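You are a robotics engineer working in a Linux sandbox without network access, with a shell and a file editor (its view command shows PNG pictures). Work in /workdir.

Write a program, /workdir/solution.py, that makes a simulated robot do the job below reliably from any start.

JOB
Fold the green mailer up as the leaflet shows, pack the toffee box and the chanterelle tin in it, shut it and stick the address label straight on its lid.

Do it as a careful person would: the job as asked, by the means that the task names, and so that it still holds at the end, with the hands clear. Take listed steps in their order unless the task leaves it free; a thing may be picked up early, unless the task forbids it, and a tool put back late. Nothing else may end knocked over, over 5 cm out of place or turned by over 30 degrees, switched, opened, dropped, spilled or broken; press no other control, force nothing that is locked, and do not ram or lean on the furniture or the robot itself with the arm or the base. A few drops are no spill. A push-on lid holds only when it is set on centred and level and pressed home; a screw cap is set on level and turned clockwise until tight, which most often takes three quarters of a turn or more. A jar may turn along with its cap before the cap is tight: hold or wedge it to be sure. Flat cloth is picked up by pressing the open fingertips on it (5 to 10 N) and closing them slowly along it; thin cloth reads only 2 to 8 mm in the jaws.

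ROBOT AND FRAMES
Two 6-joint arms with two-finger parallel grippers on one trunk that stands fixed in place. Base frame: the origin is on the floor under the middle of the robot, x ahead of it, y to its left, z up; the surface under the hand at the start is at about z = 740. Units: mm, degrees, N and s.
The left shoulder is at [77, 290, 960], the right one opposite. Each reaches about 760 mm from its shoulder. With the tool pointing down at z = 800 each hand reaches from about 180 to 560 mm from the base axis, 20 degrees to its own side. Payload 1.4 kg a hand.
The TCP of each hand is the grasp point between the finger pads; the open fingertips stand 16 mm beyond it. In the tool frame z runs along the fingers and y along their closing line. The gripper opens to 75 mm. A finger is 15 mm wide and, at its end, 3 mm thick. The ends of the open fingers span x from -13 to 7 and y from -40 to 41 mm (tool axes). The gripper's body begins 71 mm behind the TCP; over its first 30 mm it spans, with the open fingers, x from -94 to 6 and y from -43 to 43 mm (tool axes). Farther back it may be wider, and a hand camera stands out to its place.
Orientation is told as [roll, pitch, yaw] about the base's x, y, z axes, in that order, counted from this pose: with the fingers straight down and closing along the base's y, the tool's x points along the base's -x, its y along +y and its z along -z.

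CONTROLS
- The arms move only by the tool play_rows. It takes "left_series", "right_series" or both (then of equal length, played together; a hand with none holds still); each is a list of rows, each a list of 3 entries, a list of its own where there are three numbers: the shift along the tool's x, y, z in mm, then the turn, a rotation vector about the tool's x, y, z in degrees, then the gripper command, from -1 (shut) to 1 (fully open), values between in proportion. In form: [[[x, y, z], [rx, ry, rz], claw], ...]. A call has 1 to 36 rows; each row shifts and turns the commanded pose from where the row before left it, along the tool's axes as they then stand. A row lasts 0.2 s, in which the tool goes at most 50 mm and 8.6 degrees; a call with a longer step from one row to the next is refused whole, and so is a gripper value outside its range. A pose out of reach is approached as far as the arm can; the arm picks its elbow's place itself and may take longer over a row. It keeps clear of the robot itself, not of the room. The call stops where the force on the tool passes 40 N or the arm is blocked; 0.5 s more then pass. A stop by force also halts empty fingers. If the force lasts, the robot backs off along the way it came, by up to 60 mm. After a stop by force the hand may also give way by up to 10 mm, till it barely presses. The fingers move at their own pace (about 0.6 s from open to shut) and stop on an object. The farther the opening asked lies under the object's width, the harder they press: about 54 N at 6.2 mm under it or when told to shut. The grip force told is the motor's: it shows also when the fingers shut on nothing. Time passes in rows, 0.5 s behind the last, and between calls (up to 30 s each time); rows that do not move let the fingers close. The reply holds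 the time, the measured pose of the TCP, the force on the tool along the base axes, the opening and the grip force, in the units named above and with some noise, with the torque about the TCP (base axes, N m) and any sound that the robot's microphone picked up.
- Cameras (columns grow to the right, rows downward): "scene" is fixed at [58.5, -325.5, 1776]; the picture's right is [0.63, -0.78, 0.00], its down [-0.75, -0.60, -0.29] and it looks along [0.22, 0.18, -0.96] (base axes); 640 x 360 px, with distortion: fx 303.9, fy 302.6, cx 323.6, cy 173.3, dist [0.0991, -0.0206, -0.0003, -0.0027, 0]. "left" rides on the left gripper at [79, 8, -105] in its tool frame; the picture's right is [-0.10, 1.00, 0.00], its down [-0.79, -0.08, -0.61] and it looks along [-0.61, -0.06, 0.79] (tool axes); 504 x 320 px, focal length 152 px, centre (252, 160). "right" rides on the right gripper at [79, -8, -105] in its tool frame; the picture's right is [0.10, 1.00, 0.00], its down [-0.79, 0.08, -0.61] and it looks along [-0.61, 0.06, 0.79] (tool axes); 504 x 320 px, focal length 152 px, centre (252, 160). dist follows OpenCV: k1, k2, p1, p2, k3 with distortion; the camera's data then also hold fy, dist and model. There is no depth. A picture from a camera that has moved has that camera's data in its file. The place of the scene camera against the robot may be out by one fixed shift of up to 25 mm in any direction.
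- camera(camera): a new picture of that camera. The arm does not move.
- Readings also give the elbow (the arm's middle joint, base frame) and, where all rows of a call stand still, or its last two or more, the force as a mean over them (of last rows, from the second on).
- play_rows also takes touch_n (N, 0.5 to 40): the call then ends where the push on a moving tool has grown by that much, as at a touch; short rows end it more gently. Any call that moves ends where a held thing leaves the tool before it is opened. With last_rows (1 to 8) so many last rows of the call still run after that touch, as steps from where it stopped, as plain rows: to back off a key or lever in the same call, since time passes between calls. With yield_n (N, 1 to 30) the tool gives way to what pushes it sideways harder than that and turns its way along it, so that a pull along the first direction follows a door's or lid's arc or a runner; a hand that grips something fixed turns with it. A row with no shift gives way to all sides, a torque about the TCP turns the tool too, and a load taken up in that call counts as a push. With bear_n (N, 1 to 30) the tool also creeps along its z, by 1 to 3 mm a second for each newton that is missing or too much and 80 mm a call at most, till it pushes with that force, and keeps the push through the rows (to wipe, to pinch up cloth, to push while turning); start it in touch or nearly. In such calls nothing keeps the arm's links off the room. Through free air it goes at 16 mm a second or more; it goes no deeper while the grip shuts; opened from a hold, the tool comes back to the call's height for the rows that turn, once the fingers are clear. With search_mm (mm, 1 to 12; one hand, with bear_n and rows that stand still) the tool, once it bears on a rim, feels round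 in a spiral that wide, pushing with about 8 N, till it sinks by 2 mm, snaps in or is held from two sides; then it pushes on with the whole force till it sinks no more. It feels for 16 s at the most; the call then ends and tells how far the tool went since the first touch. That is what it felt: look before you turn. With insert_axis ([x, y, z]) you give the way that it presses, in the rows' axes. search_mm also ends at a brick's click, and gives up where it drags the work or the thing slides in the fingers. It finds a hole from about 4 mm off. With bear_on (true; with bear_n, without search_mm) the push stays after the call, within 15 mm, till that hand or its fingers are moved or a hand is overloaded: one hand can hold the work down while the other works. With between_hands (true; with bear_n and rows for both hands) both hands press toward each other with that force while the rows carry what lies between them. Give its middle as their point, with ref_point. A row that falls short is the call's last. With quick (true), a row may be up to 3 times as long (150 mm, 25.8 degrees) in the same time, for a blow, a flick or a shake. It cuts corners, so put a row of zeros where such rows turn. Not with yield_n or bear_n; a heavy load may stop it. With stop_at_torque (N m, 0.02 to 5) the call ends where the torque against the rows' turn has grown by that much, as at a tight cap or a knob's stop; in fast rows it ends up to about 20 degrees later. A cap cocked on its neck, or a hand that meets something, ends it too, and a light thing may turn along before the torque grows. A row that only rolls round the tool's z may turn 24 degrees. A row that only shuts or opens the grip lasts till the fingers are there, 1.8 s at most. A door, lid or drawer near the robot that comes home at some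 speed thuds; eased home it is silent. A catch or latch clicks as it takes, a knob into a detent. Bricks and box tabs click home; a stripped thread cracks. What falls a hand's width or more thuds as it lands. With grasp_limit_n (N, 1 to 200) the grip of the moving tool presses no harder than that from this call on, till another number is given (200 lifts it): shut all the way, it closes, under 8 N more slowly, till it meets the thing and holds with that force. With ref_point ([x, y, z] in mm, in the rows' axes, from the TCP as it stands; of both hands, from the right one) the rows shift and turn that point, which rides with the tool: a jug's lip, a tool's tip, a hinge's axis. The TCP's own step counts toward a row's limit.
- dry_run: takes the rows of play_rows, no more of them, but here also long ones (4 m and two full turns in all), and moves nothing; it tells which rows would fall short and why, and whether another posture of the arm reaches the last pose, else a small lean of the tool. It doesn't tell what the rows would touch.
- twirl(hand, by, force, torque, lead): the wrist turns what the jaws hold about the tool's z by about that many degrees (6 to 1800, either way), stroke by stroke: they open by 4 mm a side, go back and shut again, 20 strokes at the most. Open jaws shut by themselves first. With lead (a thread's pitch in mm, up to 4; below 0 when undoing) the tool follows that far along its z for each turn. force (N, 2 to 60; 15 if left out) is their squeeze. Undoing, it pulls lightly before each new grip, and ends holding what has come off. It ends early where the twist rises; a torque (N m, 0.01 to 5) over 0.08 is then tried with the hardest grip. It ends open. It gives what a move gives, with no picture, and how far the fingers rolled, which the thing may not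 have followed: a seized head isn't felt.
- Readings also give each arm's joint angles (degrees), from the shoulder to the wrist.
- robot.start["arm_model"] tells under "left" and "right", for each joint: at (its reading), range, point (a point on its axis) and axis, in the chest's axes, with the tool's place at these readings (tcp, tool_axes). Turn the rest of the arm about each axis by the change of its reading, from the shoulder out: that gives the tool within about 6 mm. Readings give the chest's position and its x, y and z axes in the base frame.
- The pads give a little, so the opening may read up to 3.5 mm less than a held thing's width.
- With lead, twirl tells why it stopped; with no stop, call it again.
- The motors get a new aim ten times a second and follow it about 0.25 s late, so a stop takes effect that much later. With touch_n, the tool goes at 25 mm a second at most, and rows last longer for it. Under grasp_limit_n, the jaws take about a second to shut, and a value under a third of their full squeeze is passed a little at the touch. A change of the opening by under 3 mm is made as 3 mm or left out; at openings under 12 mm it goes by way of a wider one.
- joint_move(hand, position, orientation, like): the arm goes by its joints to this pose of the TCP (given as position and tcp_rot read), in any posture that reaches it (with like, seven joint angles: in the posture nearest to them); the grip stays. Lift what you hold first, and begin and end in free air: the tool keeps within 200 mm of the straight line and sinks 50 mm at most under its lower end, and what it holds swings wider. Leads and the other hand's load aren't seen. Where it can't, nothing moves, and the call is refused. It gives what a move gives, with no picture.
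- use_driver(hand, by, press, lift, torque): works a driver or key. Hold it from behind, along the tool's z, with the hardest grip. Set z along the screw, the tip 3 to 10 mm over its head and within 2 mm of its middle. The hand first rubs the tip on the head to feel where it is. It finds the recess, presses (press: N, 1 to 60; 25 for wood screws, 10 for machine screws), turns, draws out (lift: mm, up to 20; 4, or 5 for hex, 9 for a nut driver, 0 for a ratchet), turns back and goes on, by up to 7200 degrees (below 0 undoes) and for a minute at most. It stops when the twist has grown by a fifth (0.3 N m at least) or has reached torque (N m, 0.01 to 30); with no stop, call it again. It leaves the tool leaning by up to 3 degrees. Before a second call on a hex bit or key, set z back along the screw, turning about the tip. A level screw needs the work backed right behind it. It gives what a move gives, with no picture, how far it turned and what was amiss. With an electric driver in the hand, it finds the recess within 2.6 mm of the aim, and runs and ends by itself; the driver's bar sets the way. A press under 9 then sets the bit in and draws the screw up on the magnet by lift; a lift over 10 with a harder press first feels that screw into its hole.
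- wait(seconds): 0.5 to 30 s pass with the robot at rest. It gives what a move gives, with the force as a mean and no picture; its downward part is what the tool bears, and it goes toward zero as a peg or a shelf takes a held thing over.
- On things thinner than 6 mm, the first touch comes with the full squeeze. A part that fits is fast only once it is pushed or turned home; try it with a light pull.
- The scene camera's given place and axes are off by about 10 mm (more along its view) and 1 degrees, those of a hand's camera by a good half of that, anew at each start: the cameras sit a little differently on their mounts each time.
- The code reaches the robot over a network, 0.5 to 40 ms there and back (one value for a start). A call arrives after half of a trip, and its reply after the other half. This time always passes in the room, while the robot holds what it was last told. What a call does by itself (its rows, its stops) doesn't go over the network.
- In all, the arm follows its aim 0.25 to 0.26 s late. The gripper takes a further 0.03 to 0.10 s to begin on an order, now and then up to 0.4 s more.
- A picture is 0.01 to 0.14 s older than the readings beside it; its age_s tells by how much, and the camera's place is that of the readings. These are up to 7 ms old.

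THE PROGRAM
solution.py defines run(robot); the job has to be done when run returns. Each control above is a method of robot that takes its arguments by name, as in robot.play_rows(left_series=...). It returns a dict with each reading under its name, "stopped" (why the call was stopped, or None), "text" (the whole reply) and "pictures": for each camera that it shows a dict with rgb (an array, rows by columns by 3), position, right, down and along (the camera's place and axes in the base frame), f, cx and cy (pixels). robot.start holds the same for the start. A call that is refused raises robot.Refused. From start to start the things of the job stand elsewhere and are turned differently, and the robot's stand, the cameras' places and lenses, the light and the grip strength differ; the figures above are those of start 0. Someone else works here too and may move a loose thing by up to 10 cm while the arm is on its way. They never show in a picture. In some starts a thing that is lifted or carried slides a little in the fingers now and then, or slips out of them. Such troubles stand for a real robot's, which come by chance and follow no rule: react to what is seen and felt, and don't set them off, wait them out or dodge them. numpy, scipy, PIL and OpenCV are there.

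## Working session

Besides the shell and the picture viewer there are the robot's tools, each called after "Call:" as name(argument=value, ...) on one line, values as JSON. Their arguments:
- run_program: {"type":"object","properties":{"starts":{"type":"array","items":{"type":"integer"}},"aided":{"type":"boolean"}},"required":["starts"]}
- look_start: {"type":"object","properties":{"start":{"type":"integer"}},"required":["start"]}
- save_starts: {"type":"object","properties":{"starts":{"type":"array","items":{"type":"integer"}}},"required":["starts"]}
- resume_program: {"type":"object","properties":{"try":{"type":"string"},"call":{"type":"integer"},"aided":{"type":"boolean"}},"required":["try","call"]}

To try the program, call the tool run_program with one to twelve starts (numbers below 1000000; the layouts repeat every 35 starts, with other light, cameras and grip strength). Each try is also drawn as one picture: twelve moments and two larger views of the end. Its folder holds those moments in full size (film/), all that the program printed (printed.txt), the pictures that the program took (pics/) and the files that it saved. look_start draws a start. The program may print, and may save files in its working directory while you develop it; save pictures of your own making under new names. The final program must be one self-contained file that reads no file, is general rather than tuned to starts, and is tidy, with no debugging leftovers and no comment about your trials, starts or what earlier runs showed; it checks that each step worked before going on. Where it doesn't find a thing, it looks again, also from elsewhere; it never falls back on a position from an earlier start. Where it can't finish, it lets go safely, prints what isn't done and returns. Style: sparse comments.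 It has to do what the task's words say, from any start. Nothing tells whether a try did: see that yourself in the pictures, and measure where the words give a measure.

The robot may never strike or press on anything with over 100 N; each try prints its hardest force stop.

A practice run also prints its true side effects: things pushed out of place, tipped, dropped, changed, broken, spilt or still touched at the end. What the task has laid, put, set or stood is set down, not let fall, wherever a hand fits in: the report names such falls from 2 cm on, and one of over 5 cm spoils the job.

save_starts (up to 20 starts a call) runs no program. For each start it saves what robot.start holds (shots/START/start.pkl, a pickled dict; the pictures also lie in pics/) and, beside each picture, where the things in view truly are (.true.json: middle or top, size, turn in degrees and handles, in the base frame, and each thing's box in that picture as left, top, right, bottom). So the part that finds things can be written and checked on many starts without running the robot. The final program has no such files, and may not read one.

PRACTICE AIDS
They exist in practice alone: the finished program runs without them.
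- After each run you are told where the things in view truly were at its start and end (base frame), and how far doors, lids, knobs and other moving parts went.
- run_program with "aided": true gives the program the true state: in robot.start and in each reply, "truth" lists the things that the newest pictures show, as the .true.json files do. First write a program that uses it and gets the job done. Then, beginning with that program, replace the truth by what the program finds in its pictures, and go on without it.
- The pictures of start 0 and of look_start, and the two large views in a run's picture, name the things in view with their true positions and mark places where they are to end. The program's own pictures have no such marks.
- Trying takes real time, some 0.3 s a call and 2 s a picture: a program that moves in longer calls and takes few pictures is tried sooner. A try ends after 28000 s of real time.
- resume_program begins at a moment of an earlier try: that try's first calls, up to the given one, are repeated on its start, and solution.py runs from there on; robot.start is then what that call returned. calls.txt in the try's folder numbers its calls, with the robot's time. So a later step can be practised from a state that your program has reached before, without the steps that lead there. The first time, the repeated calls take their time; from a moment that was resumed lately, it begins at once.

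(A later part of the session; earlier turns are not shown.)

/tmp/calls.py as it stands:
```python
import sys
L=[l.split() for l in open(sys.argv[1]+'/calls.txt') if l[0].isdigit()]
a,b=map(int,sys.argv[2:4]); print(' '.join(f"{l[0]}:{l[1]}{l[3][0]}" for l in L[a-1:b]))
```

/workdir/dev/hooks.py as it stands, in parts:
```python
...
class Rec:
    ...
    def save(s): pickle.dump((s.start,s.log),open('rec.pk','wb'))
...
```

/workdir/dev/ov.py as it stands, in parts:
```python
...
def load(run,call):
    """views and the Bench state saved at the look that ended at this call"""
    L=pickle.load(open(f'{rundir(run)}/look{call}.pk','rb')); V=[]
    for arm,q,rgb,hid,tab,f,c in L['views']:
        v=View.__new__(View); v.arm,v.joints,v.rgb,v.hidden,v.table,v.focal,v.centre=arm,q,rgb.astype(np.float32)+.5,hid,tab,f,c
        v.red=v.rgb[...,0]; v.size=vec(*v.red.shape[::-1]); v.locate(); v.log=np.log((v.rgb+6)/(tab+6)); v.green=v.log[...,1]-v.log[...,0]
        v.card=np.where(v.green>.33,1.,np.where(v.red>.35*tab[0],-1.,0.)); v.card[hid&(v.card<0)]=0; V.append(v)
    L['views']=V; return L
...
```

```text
truly, at the start (base frame, mm): green mailer middle [548.0, -29.0, 741.0], turned 120.0 degrees; toffee box middle [450.0, 341.0, 749.0], turned -72.0 degrees; green mailer inside top [544.0, -31.0, 743.0], turned 120.0 degrees; chanterelle tin middle [338.0, 261.0, 749.0], turned -165.0 degrees; address label middle [485.0, -396.0, 815.0], turned -53.0 degrees; green mailer right inner wall middle [451.0, 136.0, 741.0], turned to 0.0 degrees (shut 90.0, open 0.0); green mailer tuck flap middle [328.0, -158.0, 741.0], turned to -0.0 degrees (shut 90.0, open 0.0); green mailer right wall top middle [468.0, 107.0, 741.0], turned to 0.0 degrees (shut 90.0, open 0.0);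 green mailer lid middle [399.0, -116.0, 741.0], turned to -0.0 degrees (shut 90.0, open 0.0); green mailer right lid wing middle [345.0, -26.0, 741.0], turned to 0.0 degrees (shut 90.0, open 0.0); green mailer right back ear middle [416.0, 27.0, 741.0], turned to 0.0 degrees (shut 90.0, open 0.0); green mailer right outer wall middle [485.0, 78.0, 741.0], turned to -0.0 degrees (shut 90.0, open 0.0); green mailer left lid wing middle [451.0, -207.0, 741.0], turned to 0.0 degrees (shut 90.0, open 0.0); green mailer back wall middle [472.0, -73.0, 741.0], turned to -0.0 degrees (shut 90.0, open 0.0); green mailer right front ear middle [564.0, 113.0, 741.0], turned to -0.0 degrees (shut 90.0, open 0.0); green mailer left back ear middle [532.0, -172.0, 741.0], turned to 0.0 degrees (shut 90.0, open 0.0)
truly, at the end (base frame, mm): address label middle [399.0, -111.0, 803.0], turned -77.0 degrees; green mailer left wall top middle [376.0, -5.0, 803.0], turned to 88.8 degrees (shut 90.0, open 0.0); green mailer right wall top middle [419.0, -180.0, 803.0], turned to 90.4 degrees (shut 90.0, open 0.0); green mailer left outer wall middle [376.0, -1.0, 772.0], turned to 89.5 degrees (shut 90.0, open 0.0); green mailer left inner wall middle [377.0, -8.0, 773.0], turned to 90.5 degrees (shut 90.0, open 0.0); green mailer right outer wall middle [420.0, -183.0, 772.0], turned to 89.5 degrees (shut 90.0, open 0.0); green mailer right inner wall middle [419.0, -176.0, 772.0], turned to 88.9 degrees (shut 90.0, open 0.0); green mailer right lid wing middle [417.0, -168.0, 778.0], turned to 99.1 degrees (shut 90.0, open 0.0); label feeder middle [505.0, -380.0, 777.0], turned -53.0 degrees; green mailer front wall middle [343.0, -106.0, 772.0], turned to 89.4 degrees (shut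 90.0, open 0.0); green mailer lid middle [398.0, -92.0, 800.0], turned to 91.4 degrees (shut 90.0, open 0.0); flower wreath middle [460.0, -573.0, 818.0], turned -90.0 degrees
truly, parts that move: green mailer right inner wall turns from 90 (shut) to 0 (open) degrees: 0 at the start, 0 to 107.6 on the way, 88.9 at the end; green mailer tuck flap turns from 90 (shut) to 0 (open) degrees: -0 at the start, -0 to 115.4 on the way, 88.1 at the end; green mailer right wall top turns from 90 (shut) to 0 (open) degrees: 0 at the start, 0 to 91.2 on the way, 90.4 at the end; green mailer lid turns from 90 (shut) to 0 (open) degrees: -0 at the start, -65 to 91.5 on the way, 91.4 at the end; green mailer right lid wing turns from 90 (shut) to 0 (open) degrees: 0 at the start, -0.2 to 172 on the way, 99.1 at the end; green mailer right back ear turns from 90 (shut) to 0 (open) degrees: 0 at the start, -64.7 to 142.1 on the way, 89.5 at the end; green mailer right outer wall turns from 90 (shut) to 0 (open) degrees: -0 at the start, -0 to 90.4 on the way, 89.5 at the end; green mailer left lid wing turns from 90 (shut) to 0 (open) degrees: 0 at the start, 0 to 172 on the way, 103.1 at the end
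Done.

start 252: the program ran to its end; ended at 754 s after 348 calls; force stops 0; side effects: none; picture: runs/113_start252/film.png
truly, at the start (base frame, mm): green mailer middle [465.0, -100.0, 741.0], turned -86.0 degrees; toffee box middle [620.0, 238.0, 749.0], turned -25.0 degrees; green mailer inside top [469.0, -99.0, 743.0], turned -86.0 degrees; chanterelle tin middle [416.0, 262.0, 749.0], turned -162.0 degrees; address label middle [392.0, -425.0, 815.0], turned -105.0 degrees; green mailer right front ear middle [387.0, -220.0, 741.0], turned to -0.0 degrees (shut 90.0, open 0.0); green mailer front wall middle [378.0, -105.0, 741.0], turned to 0.0 degrees (shut 90.0, open 0.0); green mailer right outer wall middle [473.0, -223.0, 741.0], turned to -0.0 degrees (shut 90.0, open 0.0); green mailer right wall top middle [475.0, -257.0, 741.0], turned to 0.0 degrees (shut 90.0, open 0.0); green mailer right inner wall middle [477.0, -290.0, 741.0], turned to 0.0 degrees (shut 90.0, open 0.0); green mailer left front ear middle [372.0, 10.0, 741.0], turned to -0.0 degrees (shut 90.0, open 0.0); green mailer left inner wall middle [453.0, 91.0, 741.0], turned to 0.0 degrees (shut 90.0, open 0.0); green mailer left wall top middle [455.0, 58.0, 741.0], turned to 0.0 degrees (shut 90.0, open 0.0); label feeder middle [417.0, -432.0, 777.0], turned -105.0 degrees; green mailer left outer wall middle [457.0, 24.0, 741.0], turned to -0.0 degrees (shut 90.0, open 0.0); green mailer right back ear middle [558.0, -209.0, 741.0], turned to 0.0 degrees (shut 90.0, open 0.0)
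truly, at the end (base frame, mm): address label middle [404.0, -49.0, 803.0], turned -88.0 degrees; green mailer left wall top middle [404.0, 56.0, 803.0], turned to 89.8 degrees (shut 90.0, open 0.0); green mailer right wall top middle [411.0, -124.0, 802.0], turned to 90.8 degrees (shut 90.0, open 0.0); green mailer left outer wall middle [403.0, 59.0, 772.0], turned to 89.5 degrees (shut 90.0, open 0.0); green mailer right outer wall middle [412.0, -128.0, 772.0], turned to 89.5 degrees (shut 90.0, open 0.0); green mailer left inner wall middle [404.0, 52.0, 773.0], turned to 89.5 degrees (shut 90.0, open 0.0); green mailer right inner wall middle [411.0, -121.0, 772.0], turned to 88.5 degrees (shut 90.0, open 0.0); label feeder middle [417.0, -432.0, 777.0], turned -105.0 degrees; green mailer lid middle [408.0, -34.0, 800.0], turned to 91.5 degrees (shut 90.0, open 0.0); green mailer front wall middle [351.0, -37.0, 772.0], turned to 89.5 degrees (shut 90.0, open 0.0); flower wreath middle [510.0, -623.0, 818.0], turned -90.0 degrees
truly, parts that move: green mailer right front ear turns from 90 (shut) to 0 (open) degrees: -0 at the start, -22.7 to 135.5 on the way, 89.5 at the end; green mailer front wall turns from 90 (shut) to 0 (open) degrees: 0 at the start, 0 to 144.6 on the way, 89.5 at the end; green mailer right outer wall turns from 90 (shut) to 0 (open) degrees: -0 at the start, -0 to 90.3 on the way, 89.5 at the end; green mailer right wall top turns from 90 (shut) to 0 (open) degrees: 0 at the start, 0 to 91.5 on the way, 90.8 at the end; green mailer right inner wall turns from 90 (shut) to 0 (open) degrees: 0 at the start, 0 to 104.5 on the way, 88.5 at the end; green mailer left front ear turns from 90 (shut) to 0 (open) degrees: -0 at the start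, -22.7 to 137.6 on the way, 89.5 at the end; green mailer left inner wall turns from 90 (shut) to 0 (open) degrees: 0 at the start, -0.1 to 110.4 on the way, 89.5 at the end; green mailer left wall top turns from 90 (shut) to 0 (open) degrees: 0 at the start, -0.1 to 92.1 on the way, 89.8 at the end
Done.

start 253: the program ran to its end; ended at 772 s after 372 calls; force stops 0; side effects: none; picture: runs/113_start253/film.png
truly, at the start (base frame, mm): green mailer middle [393.0, 36.0, 741.0], turned -130.0 degrees; toffee box middle [516.0, 339.0, 749.0], turned 170.0 degrees; green mailer inside top [396.0, 34.0, 743.0], turned -130.0 degrees; chanterelle tin middle [362.0, 292.0, 749.0], turned -56.0 degrees; address label middle [452.0, -413.0, 815.0], turned -103.0 degrees; green mailer right inner wall middle [271.0, -111.0, 741.0], turned to 0.0 degrees (shut 90.0, open 0.0); green mailer right wall top middle [292.0, -85.0, 741.0], turned to 0.0 degrees (shut 90.0, open 0.0); green mailer left front ear middle [400.0, 180.0, 741.0], turned to -0.0 degrees (shut 90.0, open 0.0); green mailer right outer wall middle [314.0, -59.0, 741.0], turned to -0.0 degrees (shut 90.0, open 0.0); green mailer right back ear middle [386.0, -107.0, 741.0], turned to 0.0 degrees (shut 90.0, open 0.0); green mailer front wall middle [326.0, 92.0, 741.0], turned to 0.0 degrees (shut 90.0, open 0.0); green mailer left outer wall middle [472.0, 132.0, 741.0], turned to -0.0 degrees (shut 90.0, open 0.0); green mailer left wall top middle [494.0, 158.0, 741.0], turned to 0.0 degrees (shut 90.0, open 0.0); green mailer right front ear middle [254.0, 2.0, 741.0], turned to -0.0 degrees (shut 90.0, open 0.0); green mailer right lid wing middle [460.0, -154.0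, 741.0], turned to 0.0 degrees (shut 90.0, open 0.0); green mailer left inner wall middle [515.0, 184.0, 741.0], turned to 0.0 degrees (shut 90.0, open 0.0)
truly, at the end (base frame, mm): address label middle [388.0, -30.0, 802.0], turned -84.0 degrees; green mailer left wall top middle [375.0, 74.0, 803.0], turned to 88.5 degrees (shut 90.0, open 0.0); green mailer right wall top middle [394.0, -105.0, 802.0], turned to 91.0 degrees (shut 90.0, open 0.0); green mailer left outer wall middle [374.0, 78.0, 772.0], turned to 89.5 degrees (shut 90.0, open 0.0); green mailer left inner wall middle [375.0, 71.0, 773.0], turned to 90.9 degrees (shut 90.0, open 0.0); green mailer right outer wall middle [394.0, -108.0, 772.0], turned to 89.5 degrees (shut 90.0, open 0.0); green mailer right inner wall middle [393.0, -101.0, 772.0], turned to 88.4 degrees (shut 90.0, open 0.0); green mailer right lid wing middle [393.0, -93.0, 778.0], turned to 99.4 degrees (shut 90.0, open 0.0); green mailer lid middle [385.0, -15.0, 800.0], turned to 91.4 degrees (shut 90.0, open 0.0); green mailer front wall middle [328.0, -21.0, 772.0], turned to 89.4 degrees (shut 90.0, open 0.0); label feeder middle [477.0, -419.0, 777.0], turned -104.0 degrees; flower wreath middle [460.0, -573.0, 818.0], turned -90.0 degrees
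truly, parts that move: green mailer right inner wall turns from 90 (shut) to 0 (open) degrees: 0 at the start, -0.1 to 106.9 on the way, 88.4 at the end; green mailer right wall top turns from 90 (shut) to 0 (open) degrees: 0 at the start, 0 to 91.5 on the way, 91 at the end; green mailer left front ear turns from 90 (shut) to 0 (open) degrees: -0 at the start, -12.9 to 136.6 on the way, 89.5 at the end; green mailer right outer wall turns from 90 (shut) to 0 (open) degrees: -0 at the start, -0 to 90.4 on the way, 89.5 at the end; green mailer right back ear turns from 90 (shut) to 0 (open) degrees: 0 at the start, -73.7 to 140.5 on the way, 89.5 at the end; green mailer front wall turns from 90 (shut) to 0 (open) degrees: 0 at the start, 0 to 141.1 on the way, 89.4 at the end; green mailer left outer wall turns from 90 (shut) to 0 (open) degrees: -0 at the start, -0 to 90.4 on the way, 89.5 at the end; green mailer left wall top turns from 90 (shut) to 0 (open) degrees: 0 at the start, 0 to 91.3 on the way, 88.5 at the end
Setback: the jaws missed the toffee box.
Done.

start 255: the program ran to its end; ended at 793 s after 372 calls; force stops 2, the hardest at 45 N; side effects: none; picture: runs/113_start255/film.png
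truly, at the start (base frame, mm): green mailer middle [448.0, 16.0, 741.0], turned -179.0 degrees; toffee box middle [595.0, 214.0, 749.0], turned -37.0 degrees; green mailer inside top [448.0, 12.0, 743.0], turned -179.0 degrees; chanterelle tin middle [458.0, 313.0, 749.0], turned -46.0 degrees; address label middle [569.0, -438.0, 815.0], turned -77.0 degrees; green mailer right lid wing middle [345.0, -158.0, 741.0], turned to 0.0 degrees (shut 90.0, open 0.0); green mailer right back ear middle [334.0, -70.0, 741.0], turned to 0.0 degrees (shut 90.0, open 0.0); green mailer lid middle [449.0, -156.0, 741.0], turned to -0.0 degrees (shut 90.0, open 0.0); green mailer right outer wall middle [324.0, 15.0, 741.0], turned to -0.0 degrees (shut 90.0, open 0.0); green mailer right wall top middle [290.0, 15.0, 741.0], turned to -0.0 degrees (shut 90.0, open 0.0); green mailer back wall middle [448.0, -71.0, 741.0], turned to -0.0 degrees (shut 90.0, open 0.0); green mailer right inner wall middle [256.0, 14.0, 741.0], turned to -0.0 degrees (shut 90.0, open 0.0); green mailer tuck flap middle [450.0, -238.0, 741.0], turned to -0.0 degrees (shut 90.0, open 0.0); green mailer right front ear middle [332.0, 101.0, 741.0], turned to -0.0 degrees (shut 90.0, open 0.0); green mailer left lid wing middle [554.0, -156.0, 741.0], turned to 0.0 degrees (shut 90.0, open 0.0); green mailer left back ear middle [563.0, -68.0, 741.0], turned to 0.0 degrees (shut 90.0, open 0.0)
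truly, at the end (base frame, mm): address label middle [391.0, -105.0, 803.0], turned -78.0 degrees; green mailer left wall top middle [369.0, -1.0, 803.0], turned to 89.1 degrees (shut 90.0, open 0.0); green mailer right wall top middle [413.0, -177.0, 803.0], turned to 89.5 degrees (shut 90.0, open 0.0); green mailer left outer wall middle [369.0, 2.0, 772.0], turned to 89.5 degrees (shut 90.0, open 0.0); green mailer left inner wall middle [370.0, -5.0, 773.0], turned to 90.2 degrees (shut 90.0, open 0.0); green mailer right outer wall middle [414.0, -180.0, 772.0], turned to 89.5 degrees (shut 90.0, open 0.0); green mailer right inner wall middle [412.0, -173.0, 773.0], turned to 89.9 degrees (shut 90.0, open 0.0); green mailer front wall middle [336.0, -103.0, 772.0], turned to 89.4 degrees (shut 90.0, open 0.0); green mailer lid middle [392.0, -89.0, 800.0], turned to 91.4 degrees (shut 90.0, open 0.0); label feeder middle [594.0, -432.0, 777.0], turned -77.0 degrees; flower wreath middle [460.0, -623.0, 818.0], turned -90.0 degrees
truly, parts that move: green mailer right lid wing turns from 90 (shut) to 0 (open) degrees: 0 at the start, -1.6 to 172 on the way, 98.1 at the end; green mailer right back ear turns from 90 (shut) to 0 (open) degrees: 0 at the start, -76.5 to 139.3 on the way, 89.5 at the end; green mailer lid turns from 90 (shut) to 0 (open) degrees: -0 at the start, -68.1 to 91.5 on the way, 91.4 at the end; green mailer right outer wall turns from 90 (shut) to 0 (open) degrees: -0 at the start, -0 to 90.4 on the way, 89.5 at the end; green mailer right wall top turns from 90 (shut) to 0 (open) degrees: -0 at the start, -0 to 90.3 on the way, 89.5 at the end; green mailer back wall turns from 90 (shut) to 0 (open) degrees: -0 at the start, -0 to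 160.5 on the way, 91 at the end; green mailer right inner wall turns from 90 (shut) to 0 (open) degrees: -0 at the start, -0.1 to 103.8 on the way, 89.9 at the end; green mailer tuck flap turns from 90 (shut) to 0 (open) degrees: -0 at the start, -0 to 121.9 on the way, 88.2 at the end
Done.

start 256: the program ran to its end; ended at 861 s after 418 calls; force stops 0; side effects: none; picture: runs/113_start256/film.png
truly, at the start (base frame, mm): green mailer middle [368.0, -53.0, 741.0], turned -170.0 degrees; toffee box middle [458.0, 122.0, 749.0], turned -166.0 degrees; green mailer inside top [369.0, -57.0, 743.0], turned -170.0 degrees; chanterelle tin middle [310.0, 124.0, 749.0], turned -162.0 degrees; address label middle [299.0, -443.0, 815.0], turned -107.0 degrees; green mailer front wall middle [352.0, 32.0, 741.0], turned to 0.0 degrees (shut 90.0, open 0.0); green mailer right front ear middle [239.0, 10.0, 741.0], turned to -0.0 degrees (shut 90.0, open 0.0); green mailer right back ear middle [271.0, -158.0, 741.0], turned to 0.0 degrees (shut 90.0, open 0.0); green mailer left front ear middle [465.0, 52.0, 741.0], turned to -0.0 degrees (shut 90.0, open 0.0); green mailer right lid wing middle [297.0, -243.0, 741.0], turned to 0.0 degrees (shut 90.0, open 0.0); green mailer back wall middle [384.0, -139.0, 741.0], turned to -0.0 degrees (shut 90.0, open 0.0); green mailer right outer wall middle [246.0, -76.0, 741.0], turned to -0.0 degrees (shut 90.0, open 0.0); green mailer right wall top middle [213.0, -82.0, 741.0], turned to -0.0 degrees (shut 90.0, open 0.0); green mailer lid middle [399.0, -223.0, 741.0], turned to -0.0 degrees (shut 90.0, open 0.0); green mailer right inner wall middle [180.0, -88.0, 741.0], turned to -0.0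 degrees (shut 90.0, open 0.0); green mailer left outer wall middle [490.0, -31.0, 741.0], turned to -0.0 degrees (shut 90.0, open 0.0)
truly, at the end (base frame, mm): address label middle [386.0, -47.0, 802.0], turned -85.0 degrees; green mailer left wall top middle [376.0, 53.0, 803.0], turned to 89.0 degrees (shut 90.0, open 0.0); green mailer right wall top middle [386.0, -127.0, 802.0], turned to 91.0 degrees (shut 90.0, open 0.0); green mailer left outer wall middle [376.0, 56.0, 772.0], turned to 89.5 degrees (shut 90.0, open 0.0); green mailer right outer wall middle [387.0, -131.0, 772.0], turned to 89.5 degrees (shut 90.0, open 0.0); green mailer left inner wall middle [377.0, 49.0, 773.0], turned to 90.4 degrees (shut 90.0, open 0.0); green mailer right inner wall middle [386.0, -123.0, 772.0], turned to 88.3 degrees (shut 90.0, open 0.0); label feeder middle [324.0, -451.0, 777.0], turned -107.0 degrees; green mailer lid middle [382.0, -37.0, 800.0], turned to 91.4 degrees (shut 90.0, open 0.0); green mailer front wall middle [325.0, -40.0, 772.0], turned to 89.3 degrees (shut 90.0, open 0.0); flower wreath middle [360.0, -623.0, 818.0], turned -90.0 degrees
truly, parts that move: green mailer front wall turns from 90 (shut) to 0 (open) degrees: 0 at the start, 0 to 141.7 on the way, 89.3 at the end; green mailer right front ear turns from 90 (shut) to 0 (open) degrees: -0 at the start, -14.2 to 134.9 on the way, 89.5 at the end; green mailer right back ear turns from 90 (shut) to 0 (open) degrees: 0 at the start, -68.1 to 135.3 on the way, 89.5 at the end; green mailer left front ear turns from 90 (shut) to 0 (open) degrees: -0 at the start, -14.2 to 140 on the way, 89.5 at the end; green mailer right lid wing turns from 90 (shut) to 0 (open) degrees: 0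 at the start, -1.6 to 172 on the way, 98.8 at the end; green mailer back wall turns from 90 (shut) to 0 (open) degrees: -0 at the start, -0 to 157.8 on the way, 91 at the end; green mailer right outer wall turns from 90 (shut) to 0 (open) degrees: -0 at the start, -0 to 90.4 on the way, 89.5 at the end; green mailer right wall top turns from 90 (shut) to 0 (open) degrees: -0 at the start, -0 to 91.4 on the way, 91 at the end
Done.

start 327: the program ran to its end; ended at 943 s after 453 calls; force stops 1, the hardest at 40 N; side effects: none; picture: runs/113_start327/film.png
truly, at the start (base frame, mm): green mailer middle [516.0, 137.0, 741.0], turned 165.0 degrees; toffee box middle [545.0, 323.0, 749.0], turned -148.0 degrees; green mailer inside top [515.0, 133.0, 743.0], turned 165.0 degrees; chanterelle tin middle [365.0, 365.0, 749.0], turned 71.0 degrees; address label middle [533.0, -354.0, 815.0], turned -76.0 degrees; green mailer right inner wall middle [332.0, 187.0, 741.0], turned to 0.0 degrees (shut 90.0, open 0.0); green mailer right wall top middle [364.0, 179.0, 741.0], turned to -0.0 degrees (shut 90.0, open 0.0); green mailer right outer wall middle [397.0, 170.0, 741.0], turned to -0.0 degrees (shut 90.0, open 0.0); green mailer right front ear middle [428.0, 250.0, 741.0], turned to -0.0 degrees (shut 90.0, open 0.0); green mailer right lid wing middle [370.0, -3.0, 741.0], turned to 0.0 degrees (shut 90.0, open 0.0); green mailer right back ear middle [383.0, 85.0, 741.0], turned to 0.0 degrees (shut 90.0, open 0.0); green mailer tuck flap middle [449.0, -108.0, 741.0], turned to -0.0 degrees (shut 90.0, open 0.0); green mailer front wall middle [539.0, 220.0, 741.0], turned to 0.0 degrees (shut 90.0, open 0.0); green mailer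 lid middle [471.0, -30.0, 741.0], turned to -0.0 degrees (shut 90.0, open 0.0); green mailer back wall middle [493.0, 53.0, 741.0], turned to -0.0 degrees (shut 90.0, open 0.0); green mailer left lid wing middle [571.0, -58.0, 741.0], turned to 0.0 degrees (shut 90.0, open 0.0)
truly, at the end (base frame, mm): address label middle [500.0, -367.0, 796.0], turned 104.0 degrees; green mailer left wall top middle [378.0, 43.0, 803.0], turned to 88.4 degrees (shut 90.0, open 0.0); green mailer left outer wall middle [377.0, 46.0, 772.0], turned to 89.5 degrees (shut 90.0, open 0.0); green mailer right wall top middle [441.0, -126.0, 803.0], turned to 89.8 degrees (shut 90.0, open 0.0); green mailer left inner wall middle [379.0, 39.0, 773.0], turned to 90.9 degrees (shut 90.0, open 0.0); green mailer right outer wall middle [442.0, -129.0, 772.0], turned to 89.5 degrees (shut 90.0, open 0.0); green mailer right inner wall middle [440.0, -123.0, 773.0], turned to 89.5 degrees (shut 90.0, open 0.0); green mailer front wall middle [356.0, -62.0, 772.0], turned to 89.5 degrees (shut 90.0, open 0.0); green mailer lid middle [410.0, -42.0, 800.0], turned to 91.5 degrees (shut 90.0, open 0.0); label feeder middle [558.0, -347.0, 777.0], turned -76.0 degrees; flower wreath middle [510.0, -573.0, 818.0], turned -90.0 degrees
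truly, parts that move: green mailer right inner wall turns from 90 (shut) to 0 (open) degrees: 0 at the start, 0 to 110.9 on the way, 89.5 at the end; green mailer right wall top turns from 90 (shut) to 0 (open) degrees: -0 at the start, -0.3 to 91.5 on the way, 89.8 at the end; green mailer right outer wall turns from 90 (shut) to 0 (open) degrees: -0 at the start, -0 to 90.4 on the way, 89.5 at the end; green mailer right front ear turns from 90 (shut) to 0 (open) degrees: -0 at the start, -14.7 to 136.2 on the way, 89.5 at the end; green mailer right lid wing turns from 90 (shut) to 0 (open) degrees: 0 at the start, -0.9 to 172 on the way, 99.2 at the end; green mailer right back ear turns from 90 (shut) to 0 (open) degrees: 0 at the start, -74 to 139.9 on the way, 89.5 at the end; green mailer tuck flap turns from 90 (shut) to 0 (open) degrees: -0 at the start, -0 to 115.4 on the way, 88.1 at the end; green mailer front wall turns from 90 (shut) to 0 (open) degrees: 0 at the start, 0 to 141.9 on the way, 89.5 at the end
Setback: the right hand was stopped.
Setback: the label is not to be seen on its feeder.
Setback: the label is not to be seen on its feeder.
Setback: the label is not to be seen on its feeder.
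Setback: the label is not to be seen on its feeder.
Not done: stick the label on; rub the label down.

start 258: the program ran to its end; ended at 778 s after 369 calls; force stops 0; side effects: none; picture: runs/113_start258/film.png
truly, at the start (base frame, mm): green mailer middle [358.0, -89.0, 741.0], turned -75.0 degrees; toffee box middle [435.0, 302.0, 749.0], turned -33.0 degrees; green mailer inside top [362.0, -88.0, 743.0], turned -75.0 degrees; chanterelle tin middle [321.0, 255.0, 749.0], turned 86.0 degrees; address label middle [394.0, -426.0, 815.0], turned -70.0 degrees; green mailer left inner wall middle [308.0, 96.0, 741.0], turned to 0.0 degrees (shut 90.0, open 0.0); green mailer right outer wall middle [390.0, -209.0, 741.0], turned to -0.0 degrees (shut 90.0, open 0.0); green mailer right front ear middle [305.0, -222.0, 741.0], turned to -0.0 degrees (shut 90.0, open 0.0); green mailer left wall top middle [317.0, 64.0, 741.0], turned to 0.0 degrees (shut 90.0, open 0.0); green mailer right wall top middle [398.0, -241.0, 741.0], turned to 0.0 degrees (shut 90.0, open 0.0); green mailer left outer wall middle [326.0, 31.0, 741.0], turned to -0.0 degrees (shut 90.0, open 0.0); green mailer right inner wall middle [407.0, -274.0, 741.0], turned to 0.0 degrees (shut 90.0, open 0.0); green mailer front wall middle [274.0, -111.0, 741.0], turned to 0.0 degrees (shut 90.0, open 0.0); green mailer right back ear middle [470.0, -178.0, 741.0], turned to 0.0 degrees (shut 90.0, open 0.0); green mailer left back ear middle [411.0, 44.0, 741.0], turned to 0.0 degrees (shut 90.0, open 0.0); green mailer left front ear middle [245.0, 0.0, 741.0], turned to -0.0 degrees (shut 90.0, open 0.0)
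truly, at the end (base frame, mm): address label middle [401.0, -89.0, 803.0], turned -77.0 degrees; green mailer left wall top middle [374.0, 15.0, 803.0], turned to 88.5 degrees (shut 90.0, open 0.0); green mailer right wall top middle [419.0, -159.0, 802.0], turned to 90.5 degrees (shut 90.0, open 0.0); green mailer left outer wall middle [373.0, 19.0, 772.0], turned to 89.5 degrees (shut 90.0, open 0.0); green mailer left inner wall middle [375.0, 12.0, 773.0], turned to 90.8 degrees (shut 90.0, open 0.0); green mailer right outer wall middle [420.0, -163.0, 772.0], turned to 89.5 degrees (shut 90.0, open 0.0); label feeder middle [418.0, -417.0, 777.0], turned -70.0 degrees; green mailer right inner wall middle [418.0, -156.0, 772.0], turned to 88.8 degrees (shut 90.0, open 0.0); green mailer front wall middle [341.0, -86.0, 772.0], turned to 89.5 degrees (shut 90.0, open 0.0); green mailer lid middle [397.0, -72.0, 800.0], turned to 91.5 degrees (shut 90.0, open 0.0); flower wreath middle [410.0, -573.0, 818.0], turned -90.0 degrees
truly, parts that move: green mailer left inner wall turns from 90 (shut) to 0 (open) degrees: 0 at the start, 0 to 110.2 on the way, 90.8 at the end; green mailer right outer wall turns from 90 (shut) to 0 (open) degrees: -0 at the start, -0.1 to 90.4 on the way, 89.5 at the end; green mailer right front ear turns from 90 (shut) to 0 (open) degrees: -0 at the start, -13.8 to 136.5 on the way, 89.5 at the end; green mailer left wall top turns from 90 (shut) to 0 (open) degrees: 0 at the start, 0 to 91.7 on the way, 88.5 at the end; green mailer right wall top turns from 90 (shut) to 0 (open) degrees: 0 at the start, 0 to 91.3 on the way, 90.5 at the end; green mailer left outer wall turns from 90 (shut) to 0 (open) degrees: -0 at the start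, -0.4 to 90.4 on the way, 89.5 at the end; green mailer right inner wall turns from 90 (shut) to 0 (open) degrees: 0 at the start, 0 to 107.6 on the way, 88.8 at the end; green mailer front wall turns from 90 (shut) to 0 (open) degrees: 0 at the start, 0 to 141.5 on the way, 89.5 at the end
Done.

start 261: the program ran to its end; ended at 757 s after 362 calls; force stops 0; side effects: none; picture: runs/113_start261/film.png
truly, at the start (base frame, mm): green mailer middle [571.0, 8.0, 741.0], turned 84.0 degrees; toffee box middle [544.0, 350.0, 749.0], turned 96.0 degrees; green mailer inside top [567.0, 9.0, 743.0], turned 84.0 degrees; chanterelle tin middle [412.0, 383.0, 749.0], turned 139.0 degrees; address label middle [437.0, -359.0, 815.0], turned -123.0 degrees; green mailer left lid wing middle [388.0, -79.0, 741.0], turned to 0.0 degrees (shut 90.0, open 0.0); green mailer tuck flap middle [318.0, 33.0, 741.0], turned to -0.0 degrees (shut 90.0, open 0.0); green mailer lid middle [399.0, 25.0, 741.0], turned to -0.0 degrees (shut 90.0, open 0.0); green mailer left back ear middle [474.0, -98.0, 741.0], turned to 0.0 degrees (shut 90.0, open 0.0); green mailer back wall middle [484.0, 17.0, 741.0], turned to -0.0 degrees (shut 90.0, open 0.0); green mailer right lid wing middle [409.0, 129.0, 741.0], turned to 0.0 degrees (shut 90.0, open 0.0); green mailer left outer wall middle [559.0, -115.0, 741.0], turned to -0.0 degrees (shut 90.0, open 0.0); green mailer left wall top middle [556.0, -149.0, 741.0], turned to 0.0 degrees (shut 90.0, open 0.0); green mailer left inner wall middle [552.0, -182.0, 741.0], turned to 0.0 degrees (shut 90.0, open 0.0); green mailer right back ear middle [497.0, 131.0, 741.0], turned to 0.0 degrees (shut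 90.0, open 0.0); label feeder middle [459.0, -373.0, 777.0], turned -123.0 degrees
truly, at the end (base frame, mm): address label middle [397.0, -55.0, 803.0], turned -89.0 degrees; green mailer left wall top middle [395.0, 50.0, 803.0], turned to 89.4 degrees (shut 90.0, open 0.0); green mailer right wall top middle [403.0, -130.0, 802.0], turned to 90.8 degrees (shut 90.0, open 0.0); green mailer left outer wall middle [394.0, 53.0, 772.0], turned to 89.5 degrees (shut 90.0, open 0.0); green mailer right outer wall middle [403.0, -133.0, 772.0], turned to 89.5 degrees (shut 90.0, open 0.0); green mailer left inner wall middle [395.0, 46.0, 773.0], turned to 89.9 degrees (shut 90.0, open 0.0); green mailer right inner wall middle [402.0, -126.0, 772.0], turned to 88.5 degrees (shut 90.0, open 0.0); label feeder middle [458.0, -373.0, 777.0], turned -123.0 degrees; green mailer lid middle [399.0, -40.0, 800.0], turned to 91.5 degrees (shut 90.0, open 0.0); green mailer front wall middle [342.0, -42.0, 772.0], turned to 89.5 degrees (shut 90.0, open 0.0); flower wreath middle [510.0, -523.0, 818.0], turned -90.0 degrees
truly, parts that move: green mailer left lid wing turns from 90 (shut) to 0 (open) degrees: 0 at the start, 0 to 172 on the way, 103 at the end; green mailer tuck flap turns from 90 (shut) to 0 (open) degrees: -0 at the start, -0 to 116.9 on the way, 88.1 at the end; green mailer lid turns from 90 (shut) to 0 (open) degrees: -0 at the start, -65.5 to 91.5 on the way, 91.5 at the end; green mailer left back ear turns from 90 (shut) to 0 (open) degrees: 0 at the start, -74 to 139.5 on the way, 89.5 at the end; green mailer back wall turns from 90 (shut) to 0 (open) degrees: -0 at the start, -0 to 159.6 on the way, 90.9 at the end; green mailer right lid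 wing turns from 90 (shut) to 0 (open) degrees: 0 at the start, -1.5 to 172 on the way, 99.2 at the end; green mailer left outer wall turns from 90 (shut) to 0 (open) degrees: -0 at the start, -0.3 to 90.4 on the way, 89.5 at the end; green mailer left wall top turns from 90 (shut) to 0 (open) degrees: 0 at the start, 0 to 92.5 on the way, 89.4 at the end
Done.

start 266: the program ran to its end; ended at 1067 s after 517 calls; force stops 1, the hardest at 44 N; side effects: none; picture: runs/113_start266/film.png
truly, at the start (base frame, mm): green mailer middle [396.0, 48.0, 741.0], turned 93.0 degrees; toffee box middle [487.0, 345.0, 749.0], turned 156.0 degrees; green mailer inside top [392.0, 48.0, 743.0], turned 93.0 degrees; chanterelle tin middle [318.0, 368.0, 749.0], turned 52.0 degrees; address label middle [234.0, -234.0, 815.0], turned -96.0 degrees; green mailer left back ear middle [316.0, -71.0, 741.0], turned to 0.0 degrees (shut 90.0, open 0.0); green mailer left lid wing middle [228.0, -66.0, 741.0], turned to 0.0 degrees (shut 90.0, open 0.0); green mailer back wall middle [308.0, 43.0, 741.0], turned to -0.0 degrees (shut 90.0, open 0.0); green mailer lid middle [223.0, 39.0, 741.0], turned to -0.0 degrees (shut 90.0, open 0.0); green mailer right inner wall middle [385.0, 239.0, 741.0], turned to 0.0 degrees (shut 90.0, open 0.0); green mailer right wall top middle [387.0, 206.0, 741.0], turned to 0.0 degrees (shut 90.0, open 0.0); green mailer left outer wall middle [402.0, -76.0, 741.0], turned to -0.0 degrees (shut 90.0, open 0.0); green mailer right back ear middle [304.0, 158.0, 741.0], turned to 0.0 degrees (shut 90.0, open 0.0); green mailer right outer wall middle [389.0, 172.0, 741.0], turned to -0.0 degrees (shut 90.0, open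 0.0); green mailer left wall top middle [404.0, -110.0, 741.0], turned to 0.0 degrees (shut 90.0, open 0.0); label feeder middle [260.0, -237.0, 777.0], turned -96.0 degrees
truly, at the end (base frame, mm): address label middle [412.0, -52.0, 803.0], turned -72.0 degrees; label feeder middle [301.0, -242.0, 777.0], turned -90.0 degrees; green mailer left wall top middle [377.0, 47.0, 803.0], turned to 89.6 degrees (shut 90.0, open 0.0); green mailer left outer wall middle [376.0, 50.0, 772.0], turned to 89.5 degrees (shut 90.0, open 0.0); green mailer right wall top middle [434.0, -124.0, 802.0], turned to 91.7 degrees (shut 90.0, open 0.0); green mailer right outer wall middle [435.0, -127.0, 772.0], turned to 89.6 degrees (shut 90.0, open 0.0); green mailer right inner wall middle [433.0, -120.0, 772.0], turned to 87.6 degrees (shut 90.0, open 0.0); green mailer front wall middle [352.0, -57.0, 772.0], turned to 89.3 degrees (shut 90.0, open 0.0); green mailer lid middle [406.0, -38.0, 800.0], turned to 91.4 degrees (shut 90.0, open 0.0); leaflet middle [746.0, 136.0, 873.0], turned -82.0 degrees
truly, parts that move: green mailer left back ear turns from 90 (shut) to 0 (open) degrees: 0 at the start, -78.9 to 143 on the way, 89.5 at the end; green mailer left lid wing turns from 90 (shut) to 0 (open) degrees: 0 at the start, 0 to 172 on the way, 103.1 at the end; green mailer back wall turns from 90 (shut) to 0 (open) degrees: -0 at the start, -0 to 161.5 on the way, 91 at the end; green mailer lid turns from 90 (shut) to 0 (open) degrees: -0 at the start, -74 to 91.4 on the way, 91.4 at the end; green mailer right inner wall turns from 90 (shut) to 0 (open) degrees: 0 at the start, 0 to 106.6 on the way, 87.6 at the end; green mailer right wall top turns from 90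 (shut) to 0 (open) degrees: 0 at the start, 0 to 92.4 on the way, 91.7 at the end; green mailer left outer wall turns from 90 (shut) to 0 (open) degrees: -0 at the start, -0 to 90.4 on the way, 89.5 at the end; green mailer right back ear turns from 90 (shut) to 0 (open) degrees: 0 at the start, -78.9 to 140.3 on the way, 89.5 at the end
Setback: the back wall did not stay upright.
Done.
```

```bash
cd /workdir; python3 /tmp/calls.py runs/113_start327 355 400; ls runs/113_start327/pics/*.png | tail -45 | head -22 | xargs -n1 basename | tr '\n' ' '; echo; python3 /tmp/calls.py runs/113_start246 315 420;  ls runs/113_start246/pics/*.png | tail -62 | head -32 | xargs -n1 basename | tr '\n' ' '; ls runs/113_start327/film runs/113_start246/film
```

```text
355:769.6p 356:772.2p 357:774.5p 358:774.6c 359:774.6c 360:778.3p 361:780.7p 362:780.7c 363:780.8c 364:785.8p 365:789.0p 366:789.0c 367:789.0c 368:794.5p 369:794.5c 370:794.5c 371:799.5p 372:804.1p 373:804.1c 374:808.7p 375:808.7c 376:811.0p 377:811.0c 378:815.0p 379:815.0c 380:817.5p 381:817.5c 382:818.9p 383:820.4p 384:821.1p 385:822.7p 386:825.2p 387:827.8p 388:827.8c 389:827.9c 390:830.5p 391:830.6c 392:830.6c 393:835.4p 394:842.4p 395:842.4c 396:846.8p 397:846.8c 398:849.0p 399:849.0c 400:853.3p
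381_left.png 382_right.png 385_right.png 390_right.png 392_right.png 403_left.png 404_right.png 407_left.png 408_right.png 411_left.png 412_right.png 414_left.png 415_right.png 418_right.png 421_right.png 423_right.png 425_right.png 427_right.png 434_left.png 435_right.png 437_left.png 438_right.png 
315:671.1p 316:673.6p 317:675.6p 318:675.6c 319:675.6c 320:683.1p 321:683.1c 322:684.2p 323:687.3p 324:688.6p 325:689.4p 326:690.1p 327:690.8p 328:691.5p 329:692.2p 330:693.0p 331:693.7p 332:698.0p 333:698.0c 334:699.1p 335:699.1c 336:700.1p 337:703.2p 338:704.6p 339:705.3p 340:706.1p 341:706.8p 342:707.5p 343:708.2p 344:709.0p 345:709.7p 346:710.4p 347:715.1p 348:715.1c 349:716.2p 350:716.3c 351:717.3p 352:720.4p 353:721.8p 354:722.5p 355:723.2p 356:723.9p 357:724.7p 358:725.4p 359:726.1p 360:730.5p 361:730.5c 362:731.6p 363:731.6c 364:732.7p 365:735.8p 366:737.1p 367:737.9p 368:738.6p 369:739.3p 370:740.1p 371:740.8p 372:741.5p 373:742.2p 374:746.6p 375:746.6c 376:751.0p 377:751.0c 378:754.5p 379:754.5c 380:757.8p 381:757.8c 382:761.2p 383:764.4p 384:765.9p 385:766.6p 386:767.4p 387:768.1p 388:768.8p 389:769.5p 390:770.3p 391:771.0p 392:771.7p 393:772.4p 394:777.2p 395:777.2c 396:780.6p 397:780.6c 398:782.9p 399:782.9c 400:786.9p 401:786.9c 402:789.3p 403:789.3c 404:790.3p 405:792.1p 406:792.8p 407:794.3p 408:795.5p 409:797.4p 410:797.4c 411:797.5c 412:800.2p 413:800.2c 414:803.7p 415:803.7c 416:806.0p 417:806.0c 418:810.0p 419:810.0c 420:812.6p
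268_right.png 276_left.png 278_left.png 279_right.png 281_left.png 282_right.png 287_left.png 293_left.png 310_right.png 331_left.png 332_right.png 333_left.png 334_right.png 337_left.png 338_right.png 341_right.png 360_left.png 361_right.png 363_right.png 376_right.png 378_right.png 391_right.png 393_right.png 405_right.png 407_right.png 419_right.png 421_right.png 423_right.png 425_right.png 440_right.png 442_right.png 444_right.png runs/113_start246/film:
00_0s.png
01_54s.png
02_77s.png
03_114s.png
04_154s.png
05_209s.png
06_267s.png
07_333s.png
08_417s.png
09_586s.png
10_726s.png
11_889s.png

runs/113_start327/film:
00_0s.png
01_54s.png
02_94s.png
03_123s.png
04_159s.png
05_203s.png
06_292s.png
07_372s.png
08_466s.png
09_583s.png
10_809s.png
11_943s.png
```

```bash
cd /workdir; python3 -c "
from PIL import Image,ImageDraw
ns=['113_start327/pics/'+n for n in ('415_right','418_right','421_right','427_right')]+['113_start246/pics/'+n for n in ('405_right','407_right','419_right','421_right','425_right')]
ims=[Image.open(f'runs/{n}.png').convert('RGB') for n in ns]
W,H=ims[0].size
o=Image.new('RGB',(W*3,H*3))
for i,m in enumerate(ims):
    ImageDraw.Draw(m).text((4,4),ns[i][9:],fill=(255,0,0)); o.paste(m,((i%3)*W,(i//3)*H))
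o.save('/tmp/v.png')"
```

```text
(no output)
```

View /tmp/v.png

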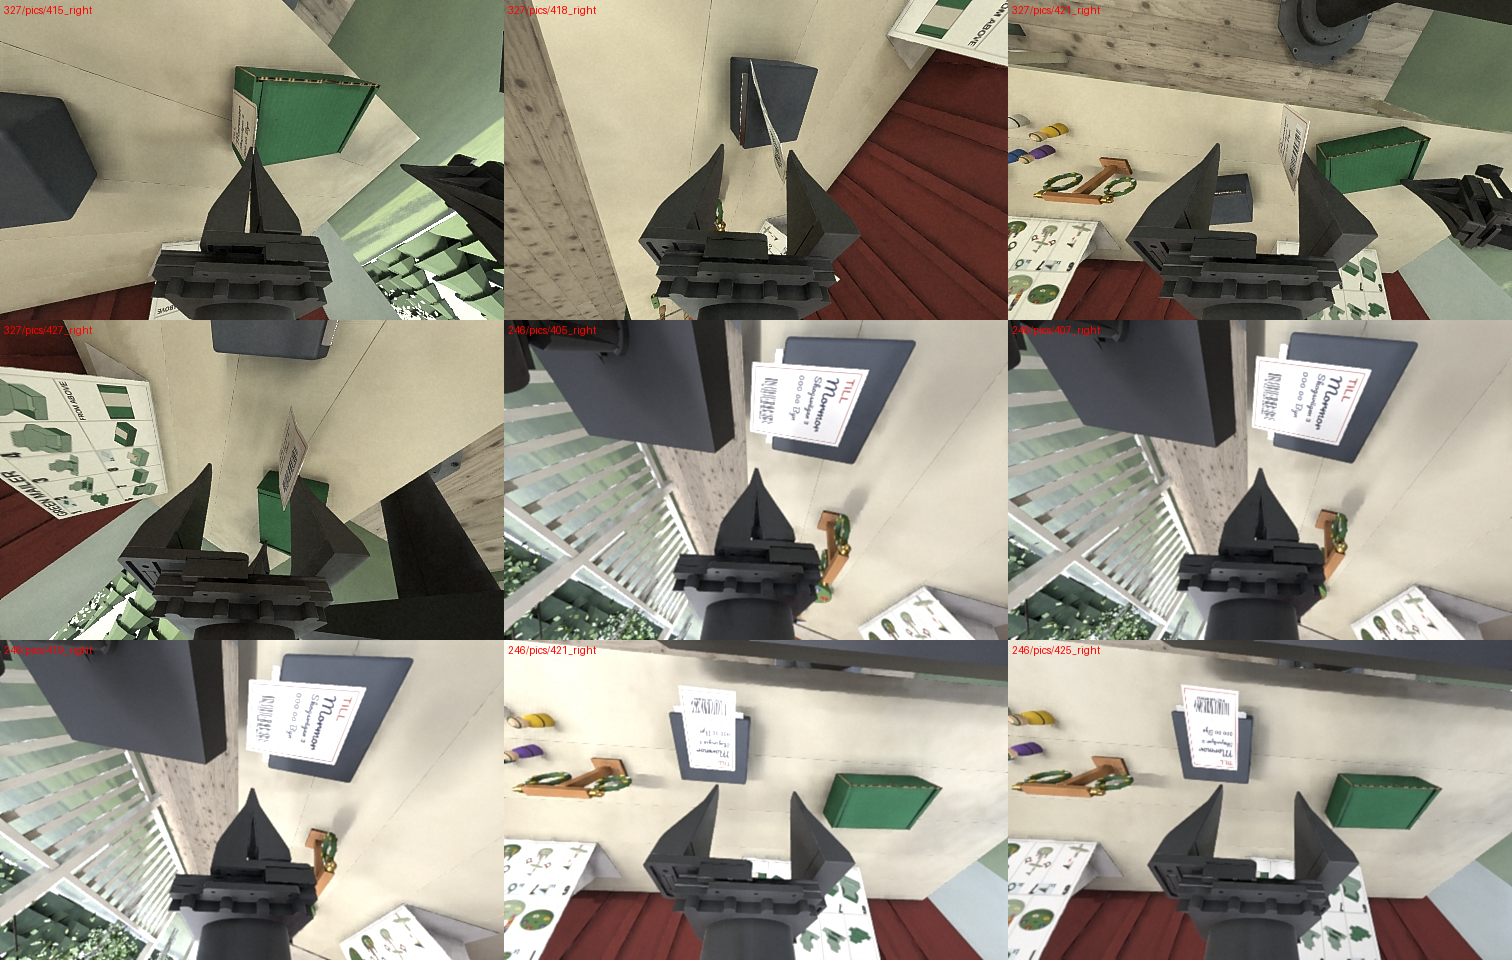

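```bash
cd /workdir; python3 /tmp/calls.py runs/113_start327 332 364; ls runs/113_start327/pics/*.png | xargs -n1 basename | awk -F_ '$1>=370 && $1<=412' | tr '\n' ' '; python3 - <<'E'
import json
for n in ('382_right','385_right','390_right','392_right','404_right','408_right','412_right'):
    j=json.load(open(f'runs/113_start327/pics/{n}.json')); print(n,j.get('position'),j.get('along'),j.get('right'))
from PIL import Image,ImageDraw
ns=['113_start327/pics/'+n for n in ('385_right','390_right','392_right','403_left','404_right','408_right')]
ims=[Image.open(f'runs/{n}.png').convert('RGB') for n in ns]
W,H=ims[0].size
o=Image.new('RGB',(W*3,H*2))
for i,m in enumerate(ims):
    ImageDraw.Draw(m).text((4,4),ns[i][9:],fill=(255,0,0)); o.paste(m,((i%3)*W,(i//3)*H))
o.save('/tmp/v.png')
E
```

```text
332:727.7p 333:729.6p 334:729.7c 335:729.7c 336:732.2p 337:732.3c 338:732.3c 339:737.0p 340:739.5p 341:739.6c 342:740.7p 343:747.2p 344:748.8w 345:753.1p 346:753.1c 347:756.1p 348:756.1c 349:759.1p 350:764.3p 351:765.0p 352:765.8p 353:767.3p 354:768.1p 355:769.6p 356:772.2p 357:774.5p 358:774.6c 359:774.6c 360:778.3p 361:780.7p 362:780.7c 363:780.8c 364:785.8p
378_left.png 379_right.png 381_left.png 382_right.png 385_right.png 390_right.png 392_right.png 403_left.png 404_right.png 407_left.png 408_right.png 411_left.png 412_right.png 382_right [303.1, -301.3, 1015.1] [0.2521, 0.7326, -0.6322] [-0.9382, 0.3451, 0.026]
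385_right [455.6, -450.1, 1024.3] [0.1555, 0.6596, -0.7352] [-0.8088, -0.3423, -0.4782]
390_right [504.6, -442.1, 1069.3] [0.1573, 0.6618, -0.733] [-0.8088, -0.3395, -0.4802]
392_right [359.9, -101.0, 1039.1] [0.2302, 0.684, -0.6922] [-0.8731, -0.169, -0.4574]
404_right [294.0, -308.4, 1013.9] [0.2579, 0.7303, -0.6325] [-0.9379, 0.3464, 0.0176]
408_right [372.0, -191.6, 956.3] [0.5345, 0.5309, -0.6577] [-0.4109, 0.8431, 0.3467]
412_right [382.4, -210.8, 955.4] [0.4837, 0.5724, -0.6621] [-0.4887, 0.8042, 0.3382]
```

View /tmp/v.png

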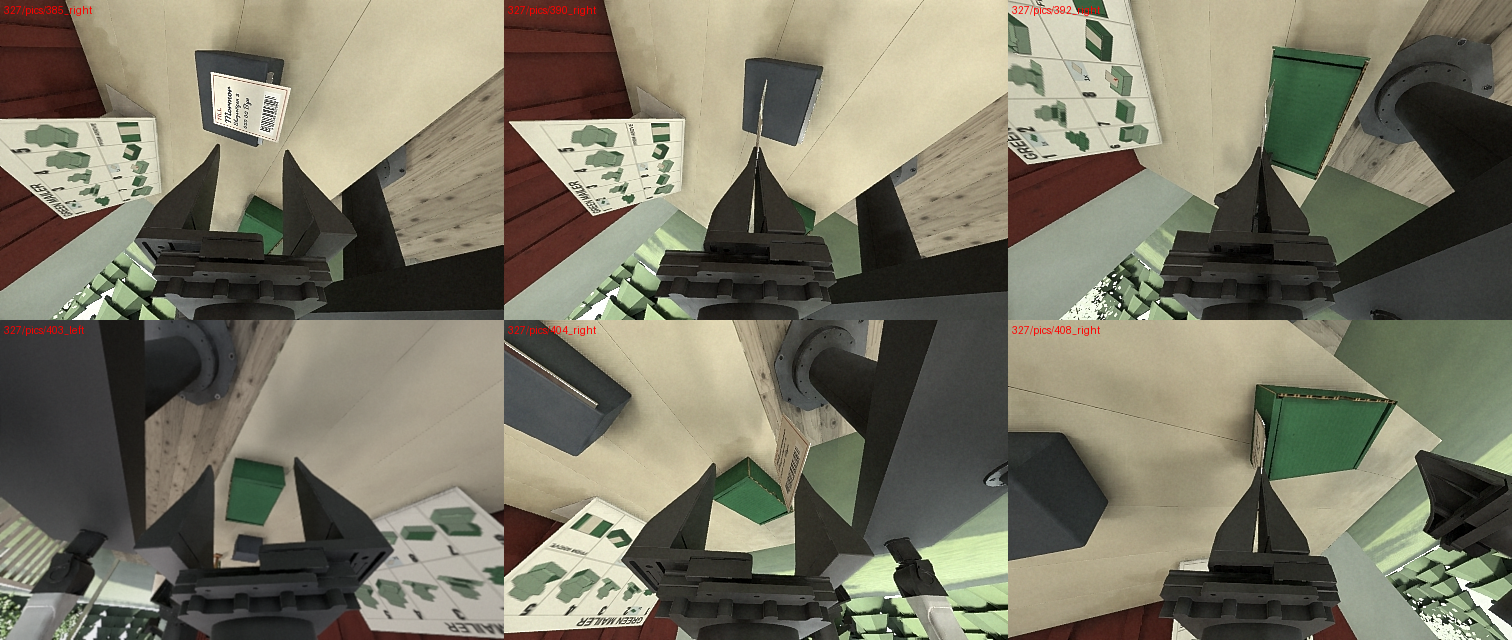

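```bash
cd /workdir; cat > /tmp/hv.py <<'E'
import glob,json,sys
from PIL import Image,ImageDraw
import numpy as np
fs=['runs/113_start327/pics/392_right.png']
for d in ['113_start252','113_start253','113_start261','113_start140','113_start266','113_start256','110_start224']:
    ps=sorted(glob.glob(f'runs/{d}/pics/*_right.png'))
    for p in ps[::-1]:
        j=json.load(open(p[:-3]+'json'))
        if 1020<j['position'][2]<1060 and abs(j['right'][2])>0.38 and j['position'][1]>-220: fs.append(p); break
o=Image.new('RGB',(4*380,2*400))
for i,f in enumerate(fs):
    m=Image.open(f).convert('RGB').crop((200,20,390,220)).resize((380,400),Image.LANCZOS); ImageDraw.Draw(m).text((4,4),f[5:],fill=(255,0,0)); o.paste(m,(i%4*380,i//4*400))
o.save('/tmp/v.png')
E
python3 /tmp/hv.py
```

```text
(no output)
```

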